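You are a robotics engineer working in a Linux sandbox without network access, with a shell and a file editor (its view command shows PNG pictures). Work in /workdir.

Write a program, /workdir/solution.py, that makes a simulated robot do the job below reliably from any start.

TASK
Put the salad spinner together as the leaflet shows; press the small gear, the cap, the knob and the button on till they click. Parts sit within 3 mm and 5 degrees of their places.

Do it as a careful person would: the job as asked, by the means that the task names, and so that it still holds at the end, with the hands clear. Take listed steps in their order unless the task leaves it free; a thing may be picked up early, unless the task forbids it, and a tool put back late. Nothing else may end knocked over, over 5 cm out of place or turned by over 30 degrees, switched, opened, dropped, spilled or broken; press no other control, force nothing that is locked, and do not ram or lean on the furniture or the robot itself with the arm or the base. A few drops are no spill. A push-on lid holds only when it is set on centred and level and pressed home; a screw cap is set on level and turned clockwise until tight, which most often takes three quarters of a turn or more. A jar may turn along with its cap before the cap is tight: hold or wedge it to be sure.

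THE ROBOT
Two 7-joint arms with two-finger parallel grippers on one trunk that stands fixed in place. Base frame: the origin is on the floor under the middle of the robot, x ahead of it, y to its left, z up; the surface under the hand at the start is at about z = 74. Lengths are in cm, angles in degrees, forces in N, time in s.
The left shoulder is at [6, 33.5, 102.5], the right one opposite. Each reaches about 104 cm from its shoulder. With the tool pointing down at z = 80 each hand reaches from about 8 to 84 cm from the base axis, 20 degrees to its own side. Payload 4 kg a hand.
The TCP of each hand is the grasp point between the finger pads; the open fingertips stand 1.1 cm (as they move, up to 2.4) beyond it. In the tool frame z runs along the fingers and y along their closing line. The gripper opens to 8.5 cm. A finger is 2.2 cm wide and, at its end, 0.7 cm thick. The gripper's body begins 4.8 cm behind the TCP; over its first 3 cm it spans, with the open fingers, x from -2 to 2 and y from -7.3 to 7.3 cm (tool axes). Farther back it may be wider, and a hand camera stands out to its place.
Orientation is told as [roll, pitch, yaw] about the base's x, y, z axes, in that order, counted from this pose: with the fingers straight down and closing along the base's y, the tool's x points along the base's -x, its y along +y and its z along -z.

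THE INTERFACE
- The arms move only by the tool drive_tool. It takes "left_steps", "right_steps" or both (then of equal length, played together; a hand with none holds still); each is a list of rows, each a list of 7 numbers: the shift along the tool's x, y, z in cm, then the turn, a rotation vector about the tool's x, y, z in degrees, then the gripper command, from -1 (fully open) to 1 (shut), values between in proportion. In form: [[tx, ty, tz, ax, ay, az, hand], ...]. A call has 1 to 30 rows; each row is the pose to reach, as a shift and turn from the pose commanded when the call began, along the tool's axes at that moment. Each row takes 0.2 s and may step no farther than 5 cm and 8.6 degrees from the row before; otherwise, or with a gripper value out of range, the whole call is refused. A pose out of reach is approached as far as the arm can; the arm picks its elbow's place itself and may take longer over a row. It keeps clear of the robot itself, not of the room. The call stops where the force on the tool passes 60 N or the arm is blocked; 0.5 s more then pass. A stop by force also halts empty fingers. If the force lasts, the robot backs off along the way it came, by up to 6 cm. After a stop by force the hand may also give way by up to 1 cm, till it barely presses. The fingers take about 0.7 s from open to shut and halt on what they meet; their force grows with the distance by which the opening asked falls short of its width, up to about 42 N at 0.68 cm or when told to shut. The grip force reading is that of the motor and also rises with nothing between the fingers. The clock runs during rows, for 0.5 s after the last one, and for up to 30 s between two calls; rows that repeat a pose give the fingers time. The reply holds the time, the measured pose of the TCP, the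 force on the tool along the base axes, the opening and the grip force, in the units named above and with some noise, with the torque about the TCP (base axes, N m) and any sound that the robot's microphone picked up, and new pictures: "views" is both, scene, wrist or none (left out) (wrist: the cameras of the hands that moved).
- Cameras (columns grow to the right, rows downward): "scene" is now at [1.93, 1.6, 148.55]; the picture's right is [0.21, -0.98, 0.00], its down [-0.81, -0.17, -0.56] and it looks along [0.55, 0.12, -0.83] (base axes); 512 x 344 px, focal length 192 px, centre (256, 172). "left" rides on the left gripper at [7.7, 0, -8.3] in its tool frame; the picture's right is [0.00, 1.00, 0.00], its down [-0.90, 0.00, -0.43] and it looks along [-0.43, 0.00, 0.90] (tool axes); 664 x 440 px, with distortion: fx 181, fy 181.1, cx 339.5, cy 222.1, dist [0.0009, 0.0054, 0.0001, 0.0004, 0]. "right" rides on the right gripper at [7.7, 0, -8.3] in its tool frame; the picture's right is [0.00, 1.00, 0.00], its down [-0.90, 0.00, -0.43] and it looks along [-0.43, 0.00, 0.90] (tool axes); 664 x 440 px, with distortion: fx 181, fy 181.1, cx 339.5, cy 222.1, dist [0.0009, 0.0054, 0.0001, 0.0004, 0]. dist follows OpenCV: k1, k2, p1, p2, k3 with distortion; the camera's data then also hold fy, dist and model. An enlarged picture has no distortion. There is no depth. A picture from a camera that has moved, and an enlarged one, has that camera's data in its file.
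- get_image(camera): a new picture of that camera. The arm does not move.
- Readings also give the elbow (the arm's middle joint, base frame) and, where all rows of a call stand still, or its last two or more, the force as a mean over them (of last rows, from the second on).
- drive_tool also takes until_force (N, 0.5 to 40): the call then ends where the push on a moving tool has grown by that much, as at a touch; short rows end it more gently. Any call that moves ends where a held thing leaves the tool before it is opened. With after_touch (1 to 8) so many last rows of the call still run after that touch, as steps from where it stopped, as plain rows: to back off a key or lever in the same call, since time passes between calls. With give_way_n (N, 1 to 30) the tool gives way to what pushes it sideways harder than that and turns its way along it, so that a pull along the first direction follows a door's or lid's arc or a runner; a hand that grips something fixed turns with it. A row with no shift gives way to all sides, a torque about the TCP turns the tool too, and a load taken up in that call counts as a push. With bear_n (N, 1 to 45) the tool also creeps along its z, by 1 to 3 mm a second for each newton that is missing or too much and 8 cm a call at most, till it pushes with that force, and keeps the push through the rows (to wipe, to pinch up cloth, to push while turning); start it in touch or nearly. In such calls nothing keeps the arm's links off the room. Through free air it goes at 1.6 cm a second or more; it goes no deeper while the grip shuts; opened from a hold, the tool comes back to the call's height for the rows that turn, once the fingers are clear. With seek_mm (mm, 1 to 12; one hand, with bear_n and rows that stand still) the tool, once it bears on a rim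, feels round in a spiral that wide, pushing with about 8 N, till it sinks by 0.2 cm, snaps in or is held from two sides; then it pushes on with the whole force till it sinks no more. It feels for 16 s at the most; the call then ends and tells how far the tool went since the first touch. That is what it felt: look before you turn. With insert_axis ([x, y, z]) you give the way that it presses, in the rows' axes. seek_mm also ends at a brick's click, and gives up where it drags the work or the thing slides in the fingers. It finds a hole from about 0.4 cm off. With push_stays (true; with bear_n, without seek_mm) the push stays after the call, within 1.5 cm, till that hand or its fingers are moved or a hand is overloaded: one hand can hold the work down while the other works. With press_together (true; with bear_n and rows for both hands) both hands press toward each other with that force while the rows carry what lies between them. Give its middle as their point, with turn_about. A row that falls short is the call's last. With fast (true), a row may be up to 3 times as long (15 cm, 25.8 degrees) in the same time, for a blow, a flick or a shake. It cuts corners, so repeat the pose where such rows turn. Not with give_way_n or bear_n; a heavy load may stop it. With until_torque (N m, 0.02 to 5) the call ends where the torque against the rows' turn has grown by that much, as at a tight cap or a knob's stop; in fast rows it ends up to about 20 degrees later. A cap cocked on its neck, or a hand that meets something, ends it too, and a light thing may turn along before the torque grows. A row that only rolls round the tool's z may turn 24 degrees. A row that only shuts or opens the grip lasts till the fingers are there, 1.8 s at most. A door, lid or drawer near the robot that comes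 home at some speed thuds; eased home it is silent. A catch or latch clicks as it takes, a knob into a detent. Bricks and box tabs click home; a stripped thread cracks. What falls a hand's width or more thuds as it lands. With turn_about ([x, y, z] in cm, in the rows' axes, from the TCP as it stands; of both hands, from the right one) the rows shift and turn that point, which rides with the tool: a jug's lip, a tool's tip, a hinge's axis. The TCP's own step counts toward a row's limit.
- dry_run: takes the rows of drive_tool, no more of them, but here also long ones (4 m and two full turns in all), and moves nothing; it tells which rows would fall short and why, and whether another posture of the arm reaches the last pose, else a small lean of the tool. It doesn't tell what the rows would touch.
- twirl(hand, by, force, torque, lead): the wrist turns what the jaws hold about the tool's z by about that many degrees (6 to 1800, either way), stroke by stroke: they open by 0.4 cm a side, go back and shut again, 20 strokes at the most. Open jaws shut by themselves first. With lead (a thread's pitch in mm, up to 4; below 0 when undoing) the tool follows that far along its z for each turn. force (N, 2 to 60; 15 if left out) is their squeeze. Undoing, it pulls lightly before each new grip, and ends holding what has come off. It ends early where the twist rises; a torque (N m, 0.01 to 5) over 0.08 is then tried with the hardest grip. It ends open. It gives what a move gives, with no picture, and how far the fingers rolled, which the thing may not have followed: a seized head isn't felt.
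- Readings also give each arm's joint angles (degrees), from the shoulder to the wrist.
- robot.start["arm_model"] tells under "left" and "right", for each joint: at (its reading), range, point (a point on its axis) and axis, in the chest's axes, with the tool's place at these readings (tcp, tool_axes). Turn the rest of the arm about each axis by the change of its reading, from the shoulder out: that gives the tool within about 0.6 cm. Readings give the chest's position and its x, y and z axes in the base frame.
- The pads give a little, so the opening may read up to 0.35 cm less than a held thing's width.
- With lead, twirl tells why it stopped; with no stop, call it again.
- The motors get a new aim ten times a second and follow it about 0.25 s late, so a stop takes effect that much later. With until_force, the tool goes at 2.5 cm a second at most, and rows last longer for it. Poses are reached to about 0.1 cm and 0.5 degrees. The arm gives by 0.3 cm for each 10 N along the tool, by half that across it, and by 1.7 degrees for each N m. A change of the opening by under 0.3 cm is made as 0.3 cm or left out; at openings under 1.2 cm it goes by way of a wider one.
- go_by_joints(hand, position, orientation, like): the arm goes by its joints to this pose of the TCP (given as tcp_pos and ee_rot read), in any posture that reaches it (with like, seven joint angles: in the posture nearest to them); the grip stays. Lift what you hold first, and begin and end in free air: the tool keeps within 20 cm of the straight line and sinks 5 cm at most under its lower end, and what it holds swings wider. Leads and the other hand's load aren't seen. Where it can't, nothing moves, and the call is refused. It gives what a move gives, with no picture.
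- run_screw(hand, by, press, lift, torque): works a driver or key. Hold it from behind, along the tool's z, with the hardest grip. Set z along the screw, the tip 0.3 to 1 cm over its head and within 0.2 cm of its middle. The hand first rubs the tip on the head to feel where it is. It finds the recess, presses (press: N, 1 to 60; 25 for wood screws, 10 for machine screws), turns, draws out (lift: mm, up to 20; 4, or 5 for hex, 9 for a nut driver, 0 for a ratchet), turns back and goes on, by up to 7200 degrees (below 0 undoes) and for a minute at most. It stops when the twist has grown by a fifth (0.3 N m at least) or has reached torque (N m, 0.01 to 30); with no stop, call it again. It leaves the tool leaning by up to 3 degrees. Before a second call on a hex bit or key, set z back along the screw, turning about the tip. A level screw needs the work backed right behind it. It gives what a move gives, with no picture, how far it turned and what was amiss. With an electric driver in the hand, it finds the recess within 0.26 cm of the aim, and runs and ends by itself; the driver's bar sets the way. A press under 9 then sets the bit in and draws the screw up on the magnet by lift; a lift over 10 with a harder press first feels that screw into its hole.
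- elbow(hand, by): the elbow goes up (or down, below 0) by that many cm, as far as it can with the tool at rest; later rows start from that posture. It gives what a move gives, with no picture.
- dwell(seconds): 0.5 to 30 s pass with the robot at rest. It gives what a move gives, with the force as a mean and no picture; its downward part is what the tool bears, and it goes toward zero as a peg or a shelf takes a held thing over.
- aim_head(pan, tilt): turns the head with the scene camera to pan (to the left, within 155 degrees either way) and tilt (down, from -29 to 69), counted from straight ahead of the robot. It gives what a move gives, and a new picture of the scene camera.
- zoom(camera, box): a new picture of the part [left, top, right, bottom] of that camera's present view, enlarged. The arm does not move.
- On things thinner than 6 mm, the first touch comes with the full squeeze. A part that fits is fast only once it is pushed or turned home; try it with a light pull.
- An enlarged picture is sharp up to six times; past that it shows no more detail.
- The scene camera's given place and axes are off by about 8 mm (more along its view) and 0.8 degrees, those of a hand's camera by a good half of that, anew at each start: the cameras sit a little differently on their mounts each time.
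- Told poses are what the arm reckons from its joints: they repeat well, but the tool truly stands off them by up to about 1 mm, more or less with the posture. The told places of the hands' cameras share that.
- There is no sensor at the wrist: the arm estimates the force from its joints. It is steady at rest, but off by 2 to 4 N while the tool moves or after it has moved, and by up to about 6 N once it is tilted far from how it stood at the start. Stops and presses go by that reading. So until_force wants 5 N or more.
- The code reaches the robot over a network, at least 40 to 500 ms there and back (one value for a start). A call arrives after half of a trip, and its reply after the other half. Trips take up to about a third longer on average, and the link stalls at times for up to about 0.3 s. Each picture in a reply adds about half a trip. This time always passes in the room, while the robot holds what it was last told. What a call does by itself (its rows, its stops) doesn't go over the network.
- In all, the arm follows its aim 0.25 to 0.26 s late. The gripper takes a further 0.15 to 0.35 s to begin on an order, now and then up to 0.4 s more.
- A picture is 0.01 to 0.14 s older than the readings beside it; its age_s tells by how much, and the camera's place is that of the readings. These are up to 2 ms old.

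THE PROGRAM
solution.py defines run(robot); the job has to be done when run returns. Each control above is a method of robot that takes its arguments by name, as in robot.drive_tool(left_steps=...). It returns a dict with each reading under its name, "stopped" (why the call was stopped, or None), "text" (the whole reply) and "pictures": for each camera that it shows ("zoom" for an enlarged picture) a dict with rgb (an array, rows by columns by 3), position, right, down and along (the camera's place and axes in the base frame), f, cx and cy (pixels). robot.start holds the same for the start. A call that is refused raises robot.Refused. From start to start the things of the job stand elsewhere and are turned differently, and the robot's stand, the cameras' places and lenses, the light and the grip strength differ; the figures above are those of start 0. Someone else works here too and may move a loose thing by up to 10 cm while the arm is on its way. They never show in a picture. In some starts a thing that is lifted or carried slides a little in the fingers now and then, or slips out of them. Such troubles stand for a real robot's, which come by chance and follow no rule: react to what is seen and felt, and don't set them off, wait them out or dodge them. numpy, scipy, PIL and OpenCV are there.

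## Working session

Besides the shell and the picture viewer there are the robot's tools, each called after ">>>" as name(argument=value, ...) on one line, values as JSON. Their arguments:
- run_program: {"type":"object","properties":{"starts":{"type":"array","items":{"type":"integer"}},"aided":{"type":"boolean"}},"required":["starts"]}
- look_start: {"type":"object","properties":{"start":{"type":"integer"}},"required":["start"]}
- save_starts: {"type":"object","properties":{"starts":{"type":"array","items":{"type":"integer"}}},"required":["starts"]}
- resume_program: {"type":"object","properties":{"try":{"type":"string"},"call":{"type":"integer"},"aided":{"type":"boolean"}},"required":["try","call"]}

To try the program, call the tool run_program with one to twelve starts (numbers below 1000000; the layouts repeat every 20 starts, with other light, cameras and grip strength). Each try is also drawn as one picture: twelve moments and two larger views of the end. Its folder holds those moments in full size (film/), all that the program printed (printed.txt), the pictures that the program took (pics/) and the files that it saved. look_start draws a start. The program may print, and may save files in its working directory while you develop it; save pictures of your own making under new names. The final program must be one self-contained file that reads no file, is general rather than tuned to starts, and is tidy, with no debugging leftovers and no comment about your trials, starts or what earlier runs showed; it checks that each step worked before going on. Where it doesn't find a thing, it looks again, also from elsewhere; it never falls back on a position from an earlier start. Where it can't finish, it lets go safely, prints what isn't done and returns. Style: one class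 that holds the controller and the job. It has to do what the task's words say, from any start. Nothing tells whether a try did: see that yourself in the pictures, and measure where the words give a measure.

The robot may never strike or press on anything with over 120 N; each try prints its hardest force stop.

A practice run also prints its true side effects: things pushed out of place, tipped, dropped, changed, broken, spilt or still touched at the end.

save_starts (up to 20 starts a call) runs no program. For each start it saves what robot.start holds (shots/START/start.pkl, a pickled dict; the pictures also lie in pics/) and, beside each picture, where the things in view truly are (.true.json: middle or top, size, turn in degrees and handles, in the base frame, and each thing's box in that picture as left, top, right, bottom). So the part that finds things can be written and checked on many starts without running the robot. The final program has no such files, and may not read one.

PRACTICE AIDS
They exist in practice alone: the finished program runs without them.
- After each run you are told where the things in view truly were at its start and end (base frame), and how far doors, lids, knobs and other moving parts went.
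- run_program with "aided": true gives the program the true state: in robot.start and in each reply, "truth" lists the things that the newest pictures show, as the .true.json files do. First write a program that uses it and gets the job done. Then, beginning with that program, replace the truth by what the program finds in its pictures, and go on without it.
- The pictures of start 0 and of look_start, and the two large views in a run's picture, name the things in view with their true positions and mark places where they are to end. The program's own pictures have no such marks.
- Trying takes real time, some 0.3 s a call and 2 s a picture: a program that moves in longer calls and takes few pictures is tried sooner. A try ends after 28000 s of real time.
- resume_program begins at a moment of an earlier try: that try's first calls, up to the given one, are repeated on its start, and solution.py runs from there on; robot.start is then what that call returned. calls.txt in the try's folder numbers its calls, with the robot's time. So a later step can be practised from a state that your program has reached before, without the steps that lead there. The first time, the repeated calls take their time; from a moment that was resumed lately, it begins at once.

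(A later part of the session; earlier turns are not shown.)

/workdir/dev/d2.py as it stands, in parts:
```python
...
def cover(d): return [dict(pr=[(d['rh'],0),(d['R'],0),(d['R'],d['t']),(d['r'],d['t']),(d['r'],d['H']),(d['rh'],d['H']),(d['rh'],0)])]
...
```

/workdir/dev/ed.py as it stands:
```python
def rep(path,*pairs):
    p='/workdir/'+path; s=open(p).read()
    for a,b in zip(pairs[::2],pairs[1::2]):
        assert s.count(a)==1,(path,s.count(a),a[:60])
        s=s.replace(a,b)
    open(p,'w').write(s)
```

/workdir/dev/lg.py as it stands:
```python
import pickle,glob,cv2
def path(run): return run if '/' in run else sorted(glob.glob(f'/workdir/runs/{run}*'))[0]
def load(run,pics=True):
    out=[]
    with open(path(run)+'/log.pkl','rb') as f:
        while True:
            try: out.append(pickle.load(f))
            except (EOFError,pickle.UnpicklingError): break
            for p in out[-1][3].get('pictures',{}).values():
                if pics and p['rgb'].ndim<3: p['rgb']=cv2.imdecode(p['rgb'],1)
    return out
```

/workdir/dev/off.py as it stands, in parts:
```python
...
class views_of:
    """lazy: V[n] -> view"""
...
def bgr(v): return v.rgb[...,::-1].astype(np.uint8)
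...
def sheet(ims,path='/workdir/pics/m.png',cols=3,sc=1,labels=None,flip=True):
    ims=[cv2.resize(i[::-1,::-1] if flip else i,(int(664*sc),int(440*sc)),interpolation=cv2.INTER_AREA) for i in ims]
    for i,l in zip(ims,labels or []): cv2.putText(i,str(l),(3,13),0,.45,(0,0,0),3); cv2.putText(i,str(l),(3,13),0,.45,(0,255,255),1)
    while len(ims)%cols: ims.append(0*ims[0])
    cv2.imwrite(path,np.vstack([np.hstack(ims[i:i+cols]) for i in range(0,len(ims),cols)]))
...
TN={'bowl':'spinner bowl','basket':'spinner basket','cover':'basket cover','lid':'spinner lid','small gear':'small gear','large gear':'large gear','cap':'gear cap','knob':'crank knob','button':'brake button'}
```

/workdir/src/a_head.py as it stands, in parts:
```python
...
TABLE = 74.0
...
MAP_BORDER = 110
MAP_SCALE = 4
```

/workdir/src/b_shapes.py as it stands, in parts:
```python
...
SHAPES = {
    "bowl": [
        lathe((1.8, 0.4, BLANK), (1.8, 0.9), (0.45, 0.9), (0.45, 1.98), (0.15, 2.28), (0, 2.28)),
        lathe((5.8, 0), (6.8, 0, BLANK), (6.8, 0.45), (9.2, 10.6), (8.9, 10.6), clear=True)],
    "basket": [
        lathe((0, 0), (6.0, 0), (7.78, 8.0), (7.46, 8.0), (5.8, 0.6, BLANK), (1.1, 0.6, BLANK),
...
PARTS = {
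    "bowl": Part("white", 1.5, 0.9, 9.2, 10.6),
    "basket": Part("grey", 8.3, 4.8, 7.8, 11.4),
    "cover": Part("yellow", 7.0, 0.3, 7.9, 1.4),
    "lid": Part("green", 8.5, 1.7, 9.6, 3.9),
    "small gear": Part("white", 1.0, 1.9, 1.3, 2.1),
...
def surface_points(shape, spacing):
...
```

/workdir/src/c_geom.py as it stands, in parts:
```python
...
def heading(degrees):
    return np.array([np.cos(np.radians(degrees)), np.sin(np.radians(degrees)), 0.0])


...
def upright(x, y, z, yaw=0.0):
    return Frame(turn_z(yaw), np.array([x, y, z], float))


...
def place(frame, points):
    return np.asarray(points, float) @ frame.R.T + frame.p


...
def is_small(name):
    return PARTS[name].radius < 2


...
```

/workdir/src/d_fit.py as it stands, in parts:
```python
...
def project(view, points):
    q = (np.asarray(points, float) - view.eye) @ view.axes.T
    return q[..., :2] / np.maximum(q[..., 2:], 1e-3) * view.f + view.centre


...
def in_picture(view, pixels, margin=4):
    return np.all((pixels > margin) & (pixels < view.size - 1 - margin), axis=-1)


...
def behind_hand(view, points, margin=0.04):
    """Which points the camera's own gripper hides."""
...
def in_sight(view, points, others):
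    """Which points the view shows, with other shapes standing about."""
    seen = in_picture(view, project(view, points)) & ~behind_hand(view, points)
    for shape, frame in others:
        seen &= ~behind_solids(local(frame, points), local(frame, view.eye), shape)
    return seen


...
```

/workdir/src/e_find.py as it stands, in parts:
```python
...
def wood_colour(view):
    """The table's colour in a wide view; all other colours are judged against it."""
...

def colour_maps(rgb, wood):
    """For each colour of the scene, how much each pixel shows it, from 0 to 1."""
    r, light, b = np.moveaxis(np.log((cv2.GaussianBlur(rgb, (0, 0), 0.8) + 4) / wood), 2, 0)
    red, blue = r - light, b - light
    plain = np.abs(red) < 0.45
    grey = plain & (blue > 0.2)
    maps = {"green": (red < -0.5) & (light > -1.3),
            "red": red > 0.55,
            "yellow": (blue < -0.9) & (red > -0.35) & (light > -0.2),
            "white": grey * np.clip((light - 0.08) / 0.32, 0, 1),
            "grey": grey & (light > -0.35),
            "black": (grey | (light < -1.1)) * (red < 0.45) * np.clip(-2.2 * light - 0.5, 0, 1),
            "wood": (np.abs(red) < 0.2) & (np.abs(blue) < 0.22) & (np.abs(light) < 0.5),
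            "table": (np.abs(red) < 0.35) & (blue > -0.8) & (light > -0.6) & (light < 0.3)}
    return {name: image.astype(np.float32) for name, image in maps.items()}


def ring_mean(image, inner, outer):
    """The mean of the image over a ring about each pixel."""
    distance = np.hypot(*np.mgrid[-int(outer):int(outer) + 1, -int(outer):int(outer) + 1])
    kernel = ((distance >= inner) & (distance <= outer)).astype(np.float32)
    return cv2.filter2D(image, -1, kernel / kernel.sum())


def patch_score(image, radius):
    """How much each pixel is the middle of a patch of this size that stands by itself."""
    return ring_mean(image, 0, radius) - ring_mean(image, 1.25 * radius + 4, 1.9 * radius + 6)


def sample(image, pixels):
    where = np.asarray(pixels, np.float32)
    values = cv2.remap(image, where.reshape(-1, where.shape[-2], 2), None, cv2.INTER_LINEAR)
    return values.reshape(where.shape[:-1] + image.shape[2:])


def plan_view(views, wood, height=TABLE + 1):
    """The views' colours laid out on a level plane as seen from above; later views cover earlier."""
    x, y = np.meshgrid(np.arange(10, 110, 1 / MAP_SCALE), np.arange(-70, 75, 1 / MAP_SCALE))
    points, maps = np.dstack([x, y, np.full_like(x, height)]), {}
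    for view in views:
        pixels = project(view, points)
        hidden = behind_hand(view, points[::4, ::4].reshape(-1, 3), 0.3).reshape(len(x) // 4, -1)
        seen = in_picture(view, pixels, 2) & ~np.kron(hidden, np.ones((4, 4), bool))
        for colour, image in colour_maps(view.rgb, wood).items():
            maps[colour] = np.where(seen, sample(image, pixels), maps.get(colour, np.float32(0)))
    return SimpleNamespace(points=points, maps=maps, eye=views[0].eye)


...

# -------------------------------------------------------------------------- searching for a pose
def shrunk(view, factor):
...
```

View /workdir/pics/m.png

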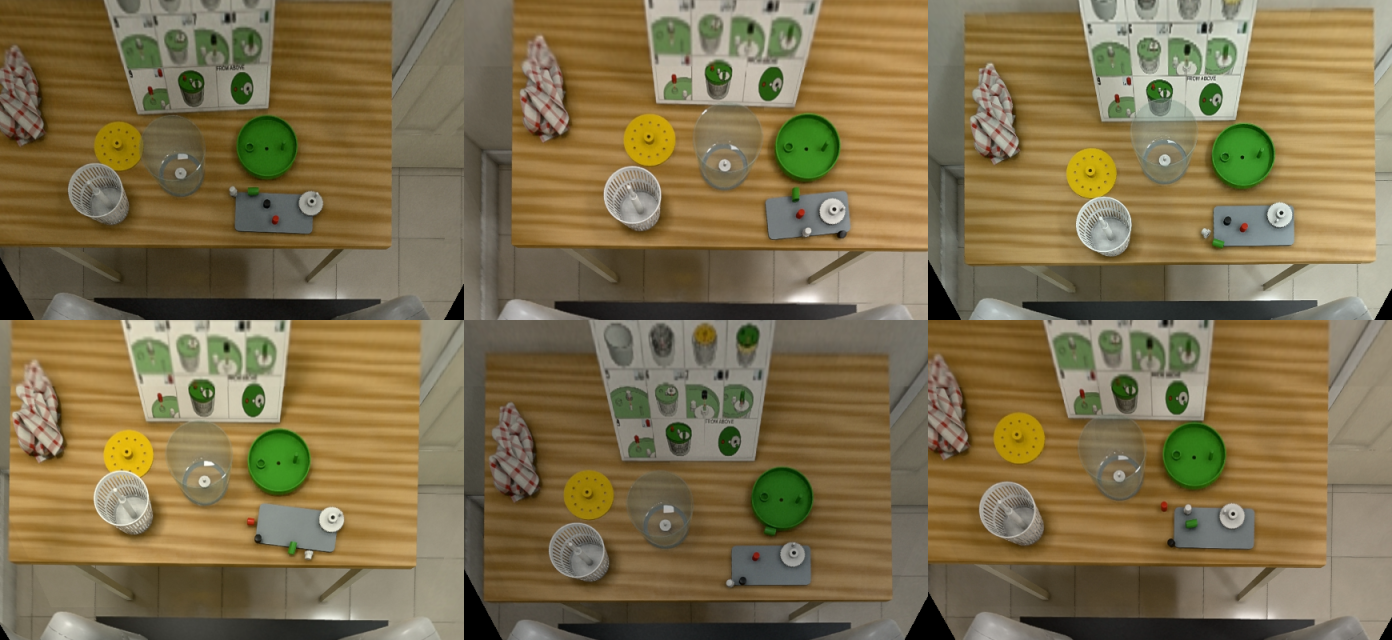

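```bash
cd /workdir/dev && cat > mkds.py <<'E'
# dataset of plan views: (run, call, kind, views raw) -> pickle of light-weight entries
from off import *
import glob,re,lg
out=[]
for run in sorted(glob.glob('/workdir/runs/01[012]_*')):
    V=views_of(run); ks=list(V); tr=open(run+'/trace.txt').read()
    scans=[int(m[1]) for m in re.finditer(r'^(\d+) . scan',tr,re.M)]
    seen=[]
    keep={k:V.raw[k] for k in ks[:3]}
    for k in scans:
        kw,r,last,T=V.raw[k]; p=np.array(r['pictures']['zoom']['position'])
        if any(np.linalg.norm(p-q)<3 for q in seen) or len(seen)>9: continue
        seen.append(p); keep[k]=V.raw[k]
    out.append((run.split('/')[-1],keep,V.mounts))
pickle.dump(out,open('/workdir/dev/ds.pkl','wb'))
print(sum(len(k) for _,k,_ in out))
E
python3 mkds.py
cat >> off.py <<'E'
def dataset():
    for run,raw,mounts in pickle.load(open('/workdir/dev/ds.pkl','rb')):
        V=views_of.__new__(views_of); V.raw=raw; V.mounts=mounts; yield run,V
E
cat > t10.py <<'E'
from off import *
def lr(v,wood):
    r,l,b=np.moveaxis(np.log((cv2.GaussianBlur(v.rgb,(0,0),.8)+4)/wood),2,0); return np.dstack([r-l,l,b-l]).astype(np.float32)
def ring(c,r,z): return np.array([[c[0],c[1],z]+r*heading(a) for a in range(0,360,10)])
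rows={}
for run,V in dataset():
    ks=list(V); wood={'scene':wood_colour(V[ks[0]])}; T0=V.raw[ks[2]][3]
    for k in ks[1:]:
        v=V[k]; wood.setdefault(v.hand,wood_colour(v)); L=lr(v,wood[v.hand]); T=v.truth
        c=T['spinner bowl']['centre']
        if T['spinner basket']['centre'][2]>80.3: continue
        items={'hub':ring(c,1.2,74.9),'gap':ring(c,3.8,74.3),'foot':ring(c,6.3,74.4),'out':ring(c,7.8,74.3)}
        items['sg']=ring(T['small gear']['centre'],.5,T['small gear']['centre'][2]+.5)
        items['lg']=ring(T['large gear']['centre'],2.5,75.5)
        items['board']=ring(T['prep board']['centre'],3,74.7)
        if 'checked tea towel' in T: items['towel']=ring(T['checked tea towel']['centre'],3,77)
        items['floor']=ring([12,T['prep board']['centre'][1]],4,75)
        for n,P in items.items():
            if in_sight(v,P,[]).all(): rows.setdefault((n,v.hand=='scene'),[]).append(np.median(sample(L,project(v,P)),axis=0).ravel())
for k,a in sorted(rows.items()): print(k,len(a),*[np.percentile(np.array(a)[:,i],[0,10,50,90,100]).round(2) for i in range(3)])
E
python3 t10.py
```

```text
175
('board', False) 36 [-0.33 -0.31 -0.29 -0.27 -0.23] [-0.24 -0.04  0.06  0.13  0.16] [0.4  0.43 0.51 0.56 0.58]
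('board', True) 19 [-0.32 -0.31 -0.29 -0.28 -0.27] [-0.09 -0.03  0.05  0.12  0.19] [0.47 0.48 0.53 0.58 0.63]
('floor', False) 2 [-0.34 -0.32 -0.23 -0.15 -0.13] [-1.7  -1.67 -1.53 -1.39 -1.36] [0.47 0.47 0.48 0.48 0.48]
('foot', False) 31 [-0.31 -0.3  -0.25 -0.21 -0.17] [-0.16 -0.14 -0.03  0.03  0.08] [0.26 0.31 0.44 0.52 0.56]
('foot', True) 28 [-0.26 -0.25 -0.18 -0.12 -0.08] [-0.11 -0.09 -0.05 -0.02 -0.01] [0.19 0.21 0.31 0.43 0.46]
('gap', False) 35 [-0.19 -0.18 -0.12 -0.07 -0.05] [-0.16 -0.11 -0.    0.07  0.17] [0.13 0.18 0.26 0.3  0.34]
('gap', True) 28 [-0.15 -0.15 -0.11 -0.11 -0.1 ] [-0.1  -0.08 -0.06  0.03  0.03] [0.19 0.2  0.23 0.25 0.28]
('hub', False) 40 [-0.32 -0.29 -0.24 -0.18 -0.17] [0.18 0.24 0.35 0.5  0.53] [0.35 0.38 0.45 0.55 0.58]
('hub', True) 34 [-0.25 -0.24 -0.22 -0.14 -0.12] [-0.08  0.01  0.21  0.45  0.47] [0.25 0.29 0.45 0.52 0.58]
('lg', False) 33 [-0.27 -0.25 -0.24 -0.22 -0.21] [0.25 0.43 0.54 0.57 0.6 ] [0.37 0.39 0.46 0.52 0.54]
('lg', True) 19 [-0.25 -0.25 -0.24 -0.23 -0.22] [0.16 0.37 0.47 0.56 0.63] [0.43 0.44 0.49 0.54 0.58]
('out', False) 27 [-0.17 -0.16 -0.12 -0.09 -0.07] [-0.14 -0.1  -0.01  0.07  0.13] [0.08 0.11 0.24 0.29 0.34]
('out', True) 26 [-0.15 -0.15 -0.11 -0.07 -0.  ] [-0.1  -0.08 -0.05 -0.02 -0.02] [0.02 0.1  0.18 0.25 0.28]
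('sg', False) 29 [-0.27 -0.25 -0.23 -0.21 -0.18] [0.24 0.28 0.39 0.54 0.6 ] [0.36 0.39 0.45 0.53 0.54]
('sg', True) 28 [-0.29 -0.28 -0.23 -0.17 -0.02] [-0.22 -0.05  0.11  0.49  0.56] [0.09 0.38 0.49 0.55 0.56]
('towel', False) 6 [-0.21 -0.19 -0.14 -0.06  0.01] [0.03 0.08 0.22 0.26 0.26] [0.36 0.39 0.48 0.51 0.52]
('towel', True) 19 [-0.19 -0.17 -0.13 -0.05 -0.03] [-0.04  0.04  0.08  0.14  0.19] [0.38 0.38 0.43 0.48 0.53]
```

```bash
cd /workdir/dev && python3 - <<'E'
from ed import rep
s=open('/workdir/src/e_find.py').read()
a=s.index('def colour_maps'); b=s.index('def ring_mean')
s=s[:a]+'''def colour_maps(rgb, wood):
    """For each colour of the scene, how much each pixel shows it, from 0 to 1."""
    r, light, b = np.moveaxis(np.log((cv2.GaussianBlur(rgb, (0, 0), 0.8) + 4) / wood), 2, 0)
    red, blue = r - light, b - light
    grey = (np.abs(red) < 0.45) & (blue > 0.2)
    maps = {"green": (red < -0.5) & (light > -1.3),
            "red": red > 0.55,
            "yellow": (blue < -0.9) & (red > -0.35) & (light > -0.2),
            "white": grey * np.clip((light - 0.08) / 0.32, 0, 1),
            "grey": grey & (light > -0.35),
            "black": (grey | (light < -1.1)) * (red < 0.45) * np.clip(-2.2 * light - 0.5, 0, 1),
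            "wood": (np.abs(red) < 0.2) & (np.abs(blue + 0.04) < 0.2) & (np.abs(light + 0.1) < 0.6),
            "board": grey & (red < -0.2) & (blue > 0.36) & (np.abs(light + 0.15) < 0.42),
            "glass": (np.abs(red + 0.12) < 0.13) & (np.abs(blue - 0.25) < 0.15) & (np.abs(light) < 0.25)}
    return {name: image.astype(np.float32) for name, image in maps.items()}


'''+s[b:]
a=s.index('def plan_view'); b=s.index('# -------------------------------------------------------------------------- searching')
s=s[:a]+'''def plan_view(views, wood, floor=TABLE):
    """The views' colours as seen from above, laid out 1 cm over the floor; later views cover."""
    points, maps = np.dstack([MAP_GRID, np.full(MAP_GRID.shape[:2], floor + 1)]), {}
    for view in views:
        pixels = project(view, points)
        hidden = behind_hand(view, points[::4, ::4].reshape(-1, 3), 0.3).reshape(len(points) // 4, -1)
        seen = in_picture(view, pixels, 2) & ~np.kron(hidden, np.ones((4, 4), bool))
        for colour, image in colour_maps(view.rgb, wood).items():
            maps[colour] = np.where(seen, sample(image, pixels), maps.get(colour, np.float32(0)))
    return SimpleNamespace(points=points, maps=maps, eye=views[0].eye, floor=floor)


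def hull_area(pixels):
    """The part of a plan view within the convex hull of the pixels."""
    area = np.zeros(MAP_GRID.shape[:2], np.uint8)
    return cv2.fillConvexPoly(area, cv2.convexHull(np.int32(pixels)), 1) > 0


def outlines(image, close, open_):
    """The outlines of the regions of a colour map, with small gaps closed and thin bits left out."""
    mask = cv2.morphologyEx((image > 0.55).astype(np.uint8), cv2.MORPH_CLOSE, np.ones((close,) * 2))
    mask = cv2.morphologyEx(mask, cv2.MORPH_OPEN, np.ones((open_,) * 2))
    return cv2.findContours(mask, cv2.RETR_EXTERNAL, cv2.CHAIN_APPROX_SIMPLE)[0]


def table_area(plan):
    return hull_area(max(outlines(plan.maps["wood"], 3, 9), key=cv2.contourArea))


def leaflet_area(plan):
    """The part of the plan view that the standing leaflet covers."""
    area = np.zeros(MAP_GRID.shape[:2], bool)
    for outline in outlines(plan.maps["white"], 5, 4):
        hull = cv2.convexHull(outline)
        if cv2.contourArea(hull) > 500 * MAP_SCALE ** 2 and hull[:, 0, 0].min() > 35 * MAP_SCALE:
            area |= hull_area(hull)
    return area


def leaflet_points(area):
    """The leaflet as a wall that leans back from the near edge of its area."""
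    foot = [row[covered][0] for row, covered in zip(MAP_GRID[::4], area[::4]) if covered.any()]
    return np.array([(x + 0.3 * rise, y, TABLE + 1 + rise)
                     for x, y in foot for rise in range(27)]).reshape(-1, 3)


def at_height(eye, points, height):
    """Where the lines from the eye through the points are at this height."""
    return eye + (points - eye) * (height - eye[2]) / np.minimum(points[..., 2:] - eye[2], -1)


def covered_area(plan, name, frame):
    """The part of the plan view that a part covers."""
    points = place(frame, surface_points([s for s in SHAPES[name] if not s.clear], 1.0))
    on_plan = at_height(plan.eye, points, plan.floor + 1)[:, :2]
    return hull_area((on_plan - MAP_GRID[0, 0]) * MAP_SCALE)


def sightings(plan, name, table, known, near=None, count=3):
    """Upright frames where the part may stand on the plan view's floor, the likeliest first.

    known holds the frames of parts that might be mistaken for it; near is where it is expected.
    """
    part = PARTS[name]
    radius, colour = part.patch * MAP_SCALE, plan.maps[part.colour]
    if part.patch > 4:
        score = patch_score(colour, radius)
    else:
        ground = ["glass"] if name == "bowl" else {"wood", "board", "green"} - {part.colour}
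        around = np.max([plan.maps[kind] for kind in ground] + [~table], axis=0)
        share = ring_mean(around, 1.25 * radius + 4, 1.9 * radius + 10)
        score = patch_score(colour * table, radius) * np.clip(1.4 * share, 0.2, 1)
    for other, frame in known.items():
        if other != name and {PARTS[other].colour, part.colour} in ({part.colour}, {"white", "grey"}):
            score *= 1 - 0.7 * covered_area(plan, other, frame)
    score *= table
    if near is not None:
        score /= 1 + (np.linalg.norm(MAP_GRID - near[:2], axis=2) / 35) ** 2
    found, least = [], max(0.4 * score.max(), 0.1)
    while len(found) < count and score.max() > least:
        v, u = np.unravel_index(np.argmax(score), score.shape)
        x, y, _ = at_height(plan.eye, plan.points[v, u], plan.floor + part.patch_height)
        found.append(upright(x, y, plan.floor))
        SC.append(score.max())
        cv2.circle(score, (int(u), int(v)), int(radius + 2 * MAP_SCALE), 0, -1)
    return found
SC=[]


'''+s[b:]
open('/workdir/src/e_find.py','w').write(s)
rep('src/a_head.py','MAP_SCALE = 4\n','MAP_SCALE = 4\nMAP_GRID = np.dstack(np.meshgrid(np.arange(10, 110, 1 / MAP_SCALE), np.arange(-70, 75, 1 / MAP_SCALE)))\n')
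E
cat > t11.py <<'E'
from off import *
ORDER=['lid','cover','basket','bowl','large gear','button','knob','cap','small gear']
stat={}; rng=np.random.default_rng(0); ims=[]
def ev(tag,kind,name,found,c):
    d=[np.linalg.norm(f.p[:2]-c[:2]) for f in found]; tol=2 if is_small(name) else 3.5
    ok=[i for i,x in enumerate(d) if x<tol]; sc=list(SC); SC.clear()
    stat.setdefault((kind,name),[]).append((sc[ok[0]] if ok else 0, max([s for i,s in enumerate(sc) if i not in ok],default=0),d[ok[0]] if ok else 0))
    if not ok or ok[0]: print(tag,name,c[:2],[(f.p[:2].round().tolist(),round(float(s),2)) for f,s in zip(found,sc)])
for run,V in dataset():
    ks=list(V); views=[V[k] for k in ks[:3]]; plan=plan_view(views,wood_colour(views[0])); T=views[2].truth
    table=table_area(plan); leaf=leaflet_area(plan); ims.append(cv2.resize((table*120+leaf*60+plan.maps['wood']*70).astype(np.uint8),None,fx=.4,fy=.4)); table&=~leaf
    known={}
    for name in ORDER:
        near=np.mean([f.p for f in known.values()],axis=0) if len(known)>1 else None
        if is_small(name): near=known['large gear'].p
        f=sightings(plan,name,table,known,near); ev(run,'scene',name,f,np.array(T[TN[name]]['centre']))
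        if f: known[name]=f[0]
    wood={}
    for k in ks[3:]:
        v=V[k]; wood.setdefault(v.hand,wood_colour(v)); plan=plan_view([v],wood[v.hand]); T=v.truth
        kn={n:upright(*T[TN[n]]['centre'][:2],T[TN[n]]['centre'][2]-PARTS[n].height/2) for n in ORDER}
        for name in ORDER:
            c=np.array(T[TN[name]]['centre']); R=PARTS[name].radius
            if kn[name].p[2]>74.9 or (name=='bowl' and kn['basket'].p[2]>74.9) or np.linalg.norm((c-v.eye)[:2])>27: continue
            if not in_sight(v,np.array([c+(R+.5)*heading(a) for a in range(0,360,30)]),[(SHAPES[n],f) for n,f in kn.items() if n!=name]).mean()>.9: continue
            ev(f'{run[4:]}:{k}','hand',name,sightings(plan,name,table,kn,c+9*heading(rng.uniform(0,360))),c)
for k,a in sorted(stat.items()):
    a=np.array(a); print(k,len(a),'true',np.percentile(a[:,0],[0,10,50]).round(2),'false/true',np.percentile(a[:,1]/(a[:,0]+1e-3),[50,90,100]).round(2),'err',a[:,2].max().round(1))
ims+=[0*ims[0]]*(-len(ims)%10); cv2.imwrite('/workdir/pics/m.png',np.vstack([np.hstack(ims[i:i+10]) for i in range(0,len(ims),10)]))
E
time timeout 550 python3 t11.py
```

```text
010_start0 basket [45.2 40.2] [([58.0, 7.0], 0.73), ([48.0, 40.0], 0.44), ([45.0, -16.0], 0.36)]
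011_start104 basket [46.1 31.1] [([65.0, -1.0], 0.66), ([44.0, -21.0], 0.39), ([48.0, 31.0], 0.37)]
start104:256 cap [ 34.9 -39.1] [([32.0, -28.0], 0.87), ([35.0, -39.0], 0.78), ([32.0, -23.0], 0.68)]
start104:289 cap [ 34.9 -39.1] [([32.0, -34.0], 0.83), ([32.0, -29.0], 0.75), ([35.0, -39.0], 0.73)]
011_start106 lid [64.7 -6.6] [([58.0, 1.0], 0.17)]
011_start106 basket [45.3 37.3] [([64.0, 15.0], 0.73), ([47.0, 37.0], 0.7), ([43.0, -8.0], 0.31)]
011_start106 large gear [ 46.9 -17.3] [([45.0, 35.0], 0.29), ([55.0, 41.0], 0.21), ([51.0, 45.0], 0.16)]
011_start106 knob [ 36.7 -15.2] []
011_start106 small gear [37.2 -9.1] [([43.0, 44.0], 0.45), ([53.0, 32.0], 0.4), ([42.0, 38.0], 0.38)]
start106:11 lid [64.7 -6.6] [([59.0, 0.0], 0.2)]
start106:11 large gear [ 46.9 -17.3] []
start106:11 knob [ 36.7 -15.2] [([59.0, 2.0], 0.15), ([37.0, -14.0], 0.15)]
start106:153 large gear [ 46.9 -17.3] []
start106:171 large gear [ 46.9 -17.3] []
start106:171 knob [ 36.7 -15.2] [([36.0, -13.0], 0.12), ([59.0, 2.0], 0.11)]
start106:251 lid [64.7 -6.6] [([59.0, 1.0], 0.16)]
start106:290 large gear [ 46.9 -17.3] []
start106:290 knob [ 36.7 -15.2] []
011_start107 basket [28.4 25.4] [([51.0, 13.0], 0.67), ([30.0, 28.0], 0.66), ([28.0, -12.0], 0.36)]
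011_start107 button [26.1 -1.7] [([25.0, 0.0], 0.65)]
011_start107 knob [35.6  1.3] [([34.0, 3.0], 0.56)]
011_start107 cap [ 23.7 -24.7] [([22.0, -23.0], 0.82)]
011_start107 small gear [22.2 -7.9] [([21.0, -6.0], 0.68), ([33.0, -25.0], 0.31)]
011_start110 lid [ 64.5 -10.8] []
011_start110 large gear [ 47.  -27.4] [([70.0, 60.0], 0.16), ([59.0, 11.0], 0.14)]
011_start110 cap [40.8 -4.7] [([67.0, 67.0], 0.31), ([65.0, 61.0], 0.2), ([40.0, -5.0], 0.18)]
011_start110 small gear [ 36.  -20.6] [([70.0, 63.0], 0.33), ([63.0, 11.0], 0.2), ([45.0, 43.0], 0.2)]
start110:11 lid [ 64.5 -10.8] []
start110:11 large gear [ 47.  -27.4] []
start110:96 small gear [ 36.  -20.6] []
start110:112 large gear [ 47.  -27.4] []
start110:279 large gear [ 47.  -27.4] []
start110:279 small gear [ 36.  -20.6] [([33.0, -13.0], 0.32)]
011_start111 cover [55.1 20.1] []
011_start111 basket [33.2  8.7] [([35.0, -33.0], 0.65), ([35.0, -24.0], 0.55)]
011_start111 bowl [53.6 -1.5] [([31.0, -41.0], 0.16), ([41.0, -20.0], 0.15)]
011_start111 button [ 26.8 -30.6] []
011_start111 knob [ 27.9 -34.2] [([63.0, -31.0], 0.13), ([51.0, -31.0], 0.1), ([66.0, -35.0], 0.1)]
011_start111 cap [ 29.7 -25.1] [([40.0, -38.0], 0.13), ([41.0, -43.0], 0.12)]
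start111:32 cover [55.1 20.1] []
start111:49 cover [55.1 20.1] []
start111:49 bowl [53.6 -1.5] [([72.0, -20.0], 0.38), ([69.0, -18.0], 0.19), ([75.0, -19.0], 0.16)]
start111:56 basket [33.2  8.7] [([51.0, -4.0], 0.23)]
011_start113 basket [32.5 46.1] [([51.0, 23.0], 0.62), ([33.0, 47.0], 0.36), ([33.0, -8.0], 0.3)]
012_start201 cover [65.  38.5] [([56.0, 36.0], 0.11)]
012_start201 basket [45.7 41.2] [([56.0, 19.0], 0.82), ([47.0, 42.0], 0.53)]
start201:22 cover [65.  38.5] []
012_start202 cover [60.5 39.6] []
012_start202 basket [40.2 35.7] [([41.0, -19.0], 0.64), ([41.0, -9.0], 0.36), ([42.0, -28.0], 0.31)]
012_start202 bowl [55.3 12.9] [([42.0, -9.0], 0.19), ([28.0, -30.0], 0.16), ([34.0, -46.0], 0.13)]
012_start202 knob [50.9 -2.2] []
012_start202 small gear [40.2 -8. ] [([34.0, -46.0], 0.4), ([27.0, -30.0], 0.38), ([40.0, -53.0], 0.31)]
start202:11 knob [50.9 -2.2] []
start202:18 bowl [55.3 12.9] []
start202:18 knob [50.9 -2.2] []
start202:20 bowl [55.3 12.9] [([81.0, -4.0], 0.18)]
start202:22 cover [60.5 39.6] []
start202:22 basket [40.2 35.7] []
012_start203 cover [65.7 17.6] []
012_start203 basket [44.  20.3] [([42.0, -36.0], 0.57)]
012_start203 bowl [57.7 -5.3] [([46.0, -38.0], 0.11), ([42.0, -42.0], 0.1)]
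012_start203 button [ 42.8 -28. ] []
012_start203 knob [ 48.6 -26.6] [([54.0, -34.0], 0.35)]
012_start203 cap [ 37.1 -40.9] [([45.0, -41.0], 0.16), ([37.0, -44.0], 0.11)]
012_start203 small gear [ 37.4 -30. ] [([38.0, -45.0], 0.29)]
start203:11 button [ 42.8 -28. ] []
start203:11 knob [ 48.6 -26.6] [([55.0, -33.0], 0.18)]
start203:11 cap [ 37.1 -40.9] [([44.0, -38.0], 0.19), ([52.0, -48.0], 0.14)]
start203:11 small gear [ 37.4 -30. ] [([46.0, -37.0], 0.18), ([42.0, -40.0], 0.17)]
start203:13 button [ 42.8 -28. ] []
start203:13 knob [ 48.6 -26.6] [([55.0, -33.0], 0.19), ([71.0, -31.0], 0.13)]
start203:13 small gear [ 37.4 -30. ] [([48.0, -36.0], 0.21), ([50.0, -41.0], 0.19), ([43.0, -40.0], 0.15)]
start203:18 bowl [57.7 -5.3] []
start203:18 button [ 42.8 -28. ] []
start203:18 knob [ 48.6 -26.6] [([55.0, -33.0], 0.16), ([71.0, -31.0], 0.1)]
start203:20 cover [65.7 17.6] []
start203:20 bowl [57.7 -5.3] []
012_start205 basket [38.7 19.2] [([55.0, -3.0], 0.78), ([40.0, 20.0], 0.45), ([40.0, -26.0], 0.38)]
012_start209 basket [34.8 38. ] [([48.0, 13.0], 0.68), ([35.0, 40.0], 0.48), ([34.0, -15.0], 0.31)]
012_start210 lid [ 64.5 -10.8] [([59.0, -4.0], 0.15)]
012_start210 basket [48.3 34.6] [([58.0, 11.0], 0.72), ([51.0, 34.0], 0.69), ([45.0, -12.0], 0.31)]
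012_start210 large gear [ 47.  -27.4] [([48.0, 33.0], 0.22), ([56.0, 42.0], 0.16), ([52.0, 29.0], 0.13)]
012_start210 small gear [ 36.  -20.6] [([47.0, 41.0], 0.43), ([56.0, 29.0], 0.41), ([47.0, 36.0], 0.37)]
start210:11 large gear [ 47.  -27.4] [([43.0, -12.0], 0.13)]
start210:13 lid [ 64.5 -10.8] [([59.0, -4.0], 0.19)]
start210:13 large gear [ 47.  -27.4] []
012_start211 basket [33.2  8.7] [([55.0, -1.0], 0.64), ([34.0, 9.0], 0.57), ([35.0, -26.0], 0.38)]
012_start212 basket [35.5 36.3] [([47.0, 13.0], 0.82), ([36.0, 37.0], 0.47)]
012_start215 basket [46.4 30.4] [([55.0, 6.0], 0.62), ([49.0, 30.0], 0.59), ([44.0, -18.0], 0.31)]
start215:20 bowl [55.9  7.5] [([57.0, 4.0], 0.44), ([75.0, 9.0], 0.34), ([75.0, 6.0], 0.31)]
012_start217 cover [71.7 46.7] [([68.0, 43.0], 0.36)]
012_start217 basket [44.5 45. ] [([61.0, 16.0], 0.78), ([48.0, 46.0], 0.47), ([71.0, 18.0], 0.46)]
012_start219 basket [30.8 34.3] [([47.0, 6.0], 0.78), ([35.0, 36.0], 0.39), ([31.0, -20.0], 0.35)]
012_start219 button [ 36.1 -16.8] [([39.0, -17.0], 0.79)]
012_start219 knob [ 31.2 -17.5] [([34.0, -18.0], 0.89)]
012_start219 cap [ 33.6 -12.6] [([36.0, -12.0], 0.82)]
('hand', 'basket') 16 true [0.   0.35 0.76] false/true [2.1000e-01 5.7000e-01 2.2948e+02] err 2.3
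('hand', 'bowl') 16 true [0.   0.   0.43] false/true [2.1000e-01 2.7625e+02 4.3600e+02] err 0.8
('hand', 'button') 44 true [0.   0.71 0.84] false/true [0. 0. 0.] err 1.0
('hand', 'cap') 34 true [0.   0.73 0.9 ] false/true [  0.56   0.93 192.72] err 0.9
('hand', 'cover') 27 true [0.   0.   0.81] false/true [0. 0. 0.] err 1.3
('hand', 'knob') 46 true [0.   0.   0.84] false/true [  0.     0.5  188.95] err 1.9
('hand', 'large gear') 44 true [0.   0.   0.71] false/true [  0.     0.   126.47] err 2.4
('hand', 'lid') 26 true [0.   0.   0.93] false/true [  0.    82.19 196.92] err 2.0
('hand', 'small gear') 35 true [0.   0.08 0.73] false/true [  0.     0.84 316.09] err 0.9
('scene', 'basket') 19 true [0.   0.   0.47] false/true [  1.66 646.01 777.3 ] err 3.2
('scene', 'bowl') 19 true [0.   0.   0.27] false/true [  0.61 115.84 190.29] err 2.6
('scene', 'button') 19 true [0.   0.   0.72] false/true [  0.   130.4  792.09] err 1.3
('scene', 'cap') 19 true [0.   0.   0.66] false/true [  0.   290.19 822.48] err 1.4
('scene', 'cover') 19 true [0.   0.   0.97] false/true [  0.    22.64 356.4 ] err 2.6
('scene', 'knob') 19 true [0.   0.   0.64] false/true [  0.   396.21 885.14] err 1.7
('scene', 'large gear') 19 true [0.   0.   0.36] false/true [  0.56 168.85 287.65] err 3.4
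('scene', 'lid') 19 true [0. 0. 1.] false/true [  0.    29.01 173.27] err 3.1
('scene', 'small gear') 19 true [0.  0.  0.6] false/true [6.6000e-01 4.3302e+02 6.8369e+02] err 1.8
real	0m26.058s
user	0m26.733s
sys	0m0.835s
```

View /workdir/pics/m.png

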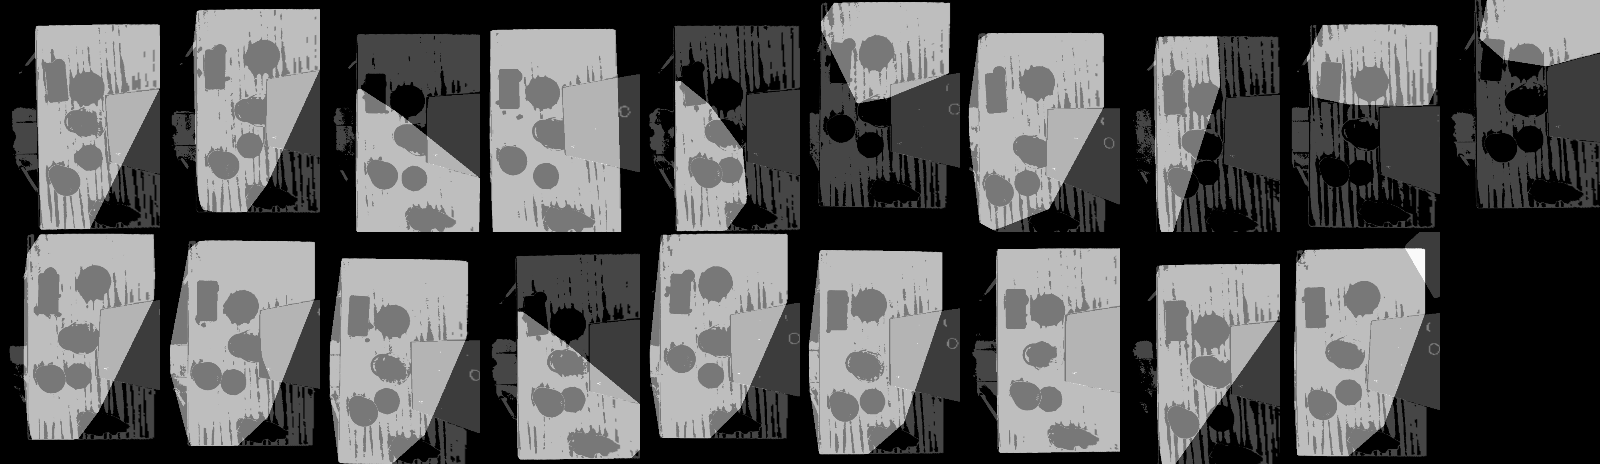

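```bash
cd /workdir/dev && python3 - <<'E'
from ed import rep
rep('src/e_find.py','''"wood": (np.abs(red) < 0.2) & (np.abs(blue + 0.04) < 0.2) & (np.abs(light + 0.1) < 0.6),''','''"wood": (np.abs(red - 0.07) < 0.25) & (np.abs(blue + 0.24) < 0.38) & (np.abs(light + 0.1) < 0.6),''',
'''"grey": grey & (light > -0.35),''','''"grey": grey & (blue > 0.3) & (light > -0.35),''',
'''    return hull_area(max(outlines(plan.maps["wood"], 3, 9), key=cv2.contourArea))''',
'''    """The part of the plan view that the table covers."""
    wood = outlines(plan.maps["wood"] * (MAP_GRID[..., 0] > 14), 3, 13)
    largest = max(map(cv2.contourArea, wood))
    return hull_area(np.vstack([piece for piece in wood if cv2.contourArea(piece) > 0.15 * largest]))''',
'''    if part.patch > 4:
        score = patch_score(colour, radius)
    else:
''','''    score = patch_score(colour * (1 if part.patch > 4 else np.maximum(table, 0.3)), radius)
    if part.patch < 4:
''','''        score = patch_score(colour * table, radius) * np.clip(1.4 * share, 0.2, 1)''','''        score *= np.clip(1.4 * share, 0.2, 1)''',
'''    score *= table
''','''    score *= np.maximum(table, 0.3)
''','''/ 35) ** 2''','''/ 40) ** 4''')
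rep('dev/t11.py',"        near=np.mean([f.p for f in known.values()],axis=0) if len(known)>1 else None\n        if is_small(name): near=known['large gear'].p\n","        near=np.mean([f.p for f in known.values()],axis=0) if len(known)>2 else None\n        if is_small(name): near=known['large gear'].p\n","tol=2 if is_small(name) else 3.5","tol=3 if is_small(name) else 4.5")
E
time timeout 550 python3 t11.py
```

```text
start104:48 bowl [63.8 -0.5] [([67.0, -5.0], 0.52), ([64.0, -1.0], 0.52), ([83.0, 24.0], 0.29)]
start110:96 small gear [ 36.  -20.6] [([31.0, -31.0], 0.81), ([36.0, -21.0], 0.75), ([31.0, -34.0], 0.45)]
start110:279 small gear [ 36.  -20.6] [([33.0, -29.0], 0.65), ([36.0, -21.0], 0.41), ([33.0, -13.0], 0.34)]
start203:20 bowl [57.7 -5.3] [([77.0, -7.0], 0.55), ([77.0, 1.0], 0.48), ([76.0, -14.0], 0.41)]
('hand', 'basket') 16 true [0.71 0.75 0.79] false/true [0.5  0.6  0.64] err 2.2
('hand', 'bowl') 16 true [0.   0.31 0.74] false/true [  0.6    0.91 548.57] err 3.8
('hand', 'button') 44 true [0.66 0.81 0.9 ] false/true [0. 0. 0.] err 1.0
('hand', 'cap') 34 true [0.72 0.79 0.96] false/true [0.46 0.77 0.93] err 0.9
('hand', 'cover') 27 true [0.46 0.61 0.95] false/true [0. 0. 0.] err 1.3
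('hand', 'knob') 46 true [0.56 0.85 0.92] false/true [0. 0. 0.] err 1.0
('hand', 'large gear') 44 true [0.45 0.69 0.79] false/true [0.   0.45 0.83] err 0.9
('hand', 'lid') 26 true [0.93 0.97 0.98] false/true [0. 0. 0.] err 2.0
('hand', 'small gear') 35 true [0.41 0.58 0.84] false/true [0.4  0.75 1.58] err 0.9
('scene', 'basket') 19 true [0.86 0.92 0.94] false/true [0.69 0.74 0.78] err 4.2
('scene', 'bowl') 19 true [0.84 0.88 0.9 ] false/true [0.54 0.75 0.95] err 2.6
('scene', 'button') 19 true [0.82 0.84 0.88] false/true [0. 0. 0.] err 2.7
('scene', 'cap') 19 true [0.82 0.85 0.9 ] false/true [0.  0.  0.5] err 2.4
('scene', 'cover') 19 true [0.88 0.92 0.97] false/true [0. 0. 0.] err 2.6
('scene', 'knob') 19 true [0.4  0.8  0.91] false/true [0.   0.   0.51] err 2.7
('scene', 'large gear') 19 true [0.25 0.3  0.34] false/true [0.48 0.56 0.61] err 3.0
('scene', 'lid') 19 true [0.98 0.98 1.  ] false/true [0. 0. 0.] err 3.1
('scene', 'small gear') 19 true [0.61 0.76 0.85] false/true [0.47 0.59 0.81] err 2.4
real	0m28.084s
user	0m28.725s
sys	0m0.790s
```

View /workdir/pics/m.png

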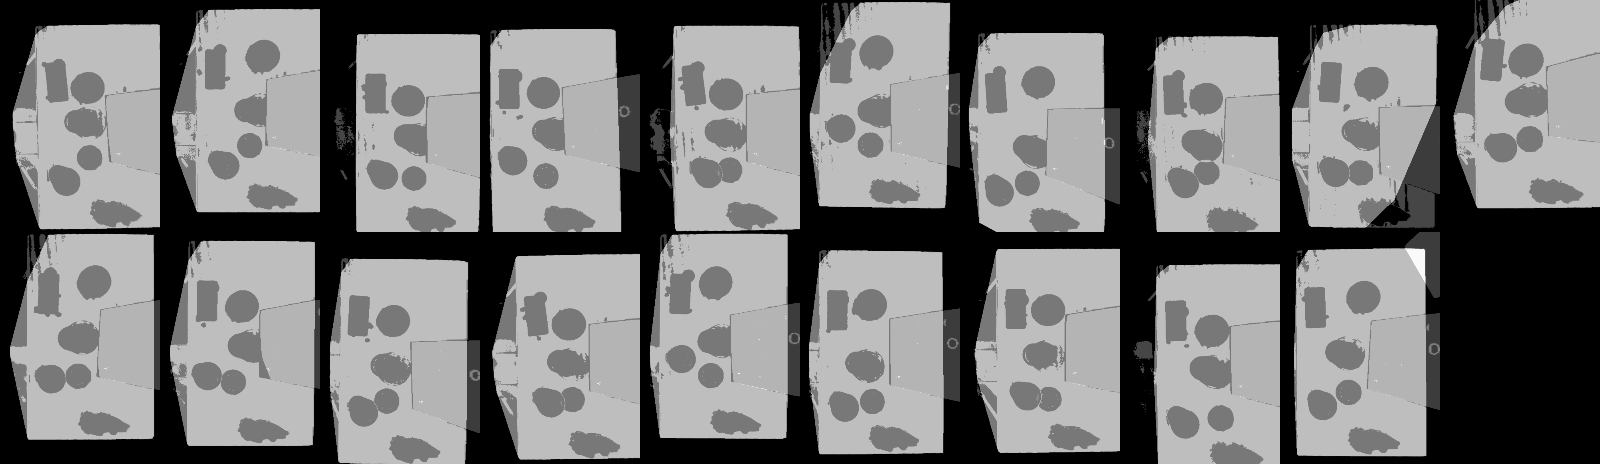

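```bash
cd /workdir && awk '$1>344 && $1<380' runs/011_start106*/trace.txt | cut -c1-170; cd dev; cat > t9.py <<'E'
from off import *
V=views_of('011_start106'); ks=[k for k in V if 346<k<378]; print(ks)
for k in ks[:3]: print(k,{n:V[k].truth[TN[n]]['centre'] for n in ('bowl','basket','cover','lid')},[V[k].truth[TN[n]]['tilt'] for n in ('basket','lid')])
sheet([bgr(V[k]) for k in ks[:4]],labels=ks,sc=.6,cols=4)
E
python3 t9.py
```

```text
350 l fit_large lid [63.7  15.69 83.77] t0.1 y-107 sup 0.87 788/881 st0.01 err [-0.   -0.01 -0.08] T0 
353 l held small gear [63.65 15.74 88.23] t0.4 y73 sup 0.87 68/78 st0.00 err [-0.05 -0.05 -0.02] T0 d [ 0.    0.04 -0.03] w 1.87
358 l feel left 1.67 F [0.8, 1.1, 1.4] 
359 l feel left 1.71 F [1.0, 0.9, 1.1] 
361 l held small gear [63.65 15.75 87.72] t0.1 y73 sup 0.88 71/80 st0.00 err [-0.06 -0.05 -0.03] T0 d [-0.03 -0.01  0.03] w 1.87
363 l feel left 1.66 F [0.0, -0.2, 1.5] 
364 l feel left 1.66 F [0.3, 0.0, 1.5] 
366 l held small gear [63.65 15.63 87.71] t0.2 y73 sup 0.89 73/82 st0.00 err [-0.05 -0.07 -0.04] T0 d [-0.03 -0.03 -0.02] w 1.87
370 l feel left 0.67 F [1.2, 0.2, 0.9] 
377 l refine small gear [63.68 15.81 85.08] t0.2 y73 sup 0.83 150/180 st0.01 err [-0.02  0.01  0.03] T0 
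377 l seated? small gear [0.04 0.12 0.21] tilt 0.2
[348, 350, 353, 361, 366, 375, 377]
348 {'bowl': [63.7, 15.7, 79.3], 'basket': [63.7, 15.8, 80.7], 'cover': [63.7, 15.8, 83.8], 'lid': [63.7, 15.7, 85.8]} [0, 0]
350 {'bowl': [63.7, 15.7, 79.3], 'basket': [63.7, 15.8, 80.7], 'cover': [63.7, 15.8, 83.8], 'lid': [63.7, 15.7, 85.8]} [0, 0]
353 {'bowl': [63.7, 15.7, 79.3], 'basket': [63.7, 15.8, 80.7], 'cover': [63.7, 15.8, 83.8], 'lid': [63.7, 15.7, 85.8]} [0, 0]
```

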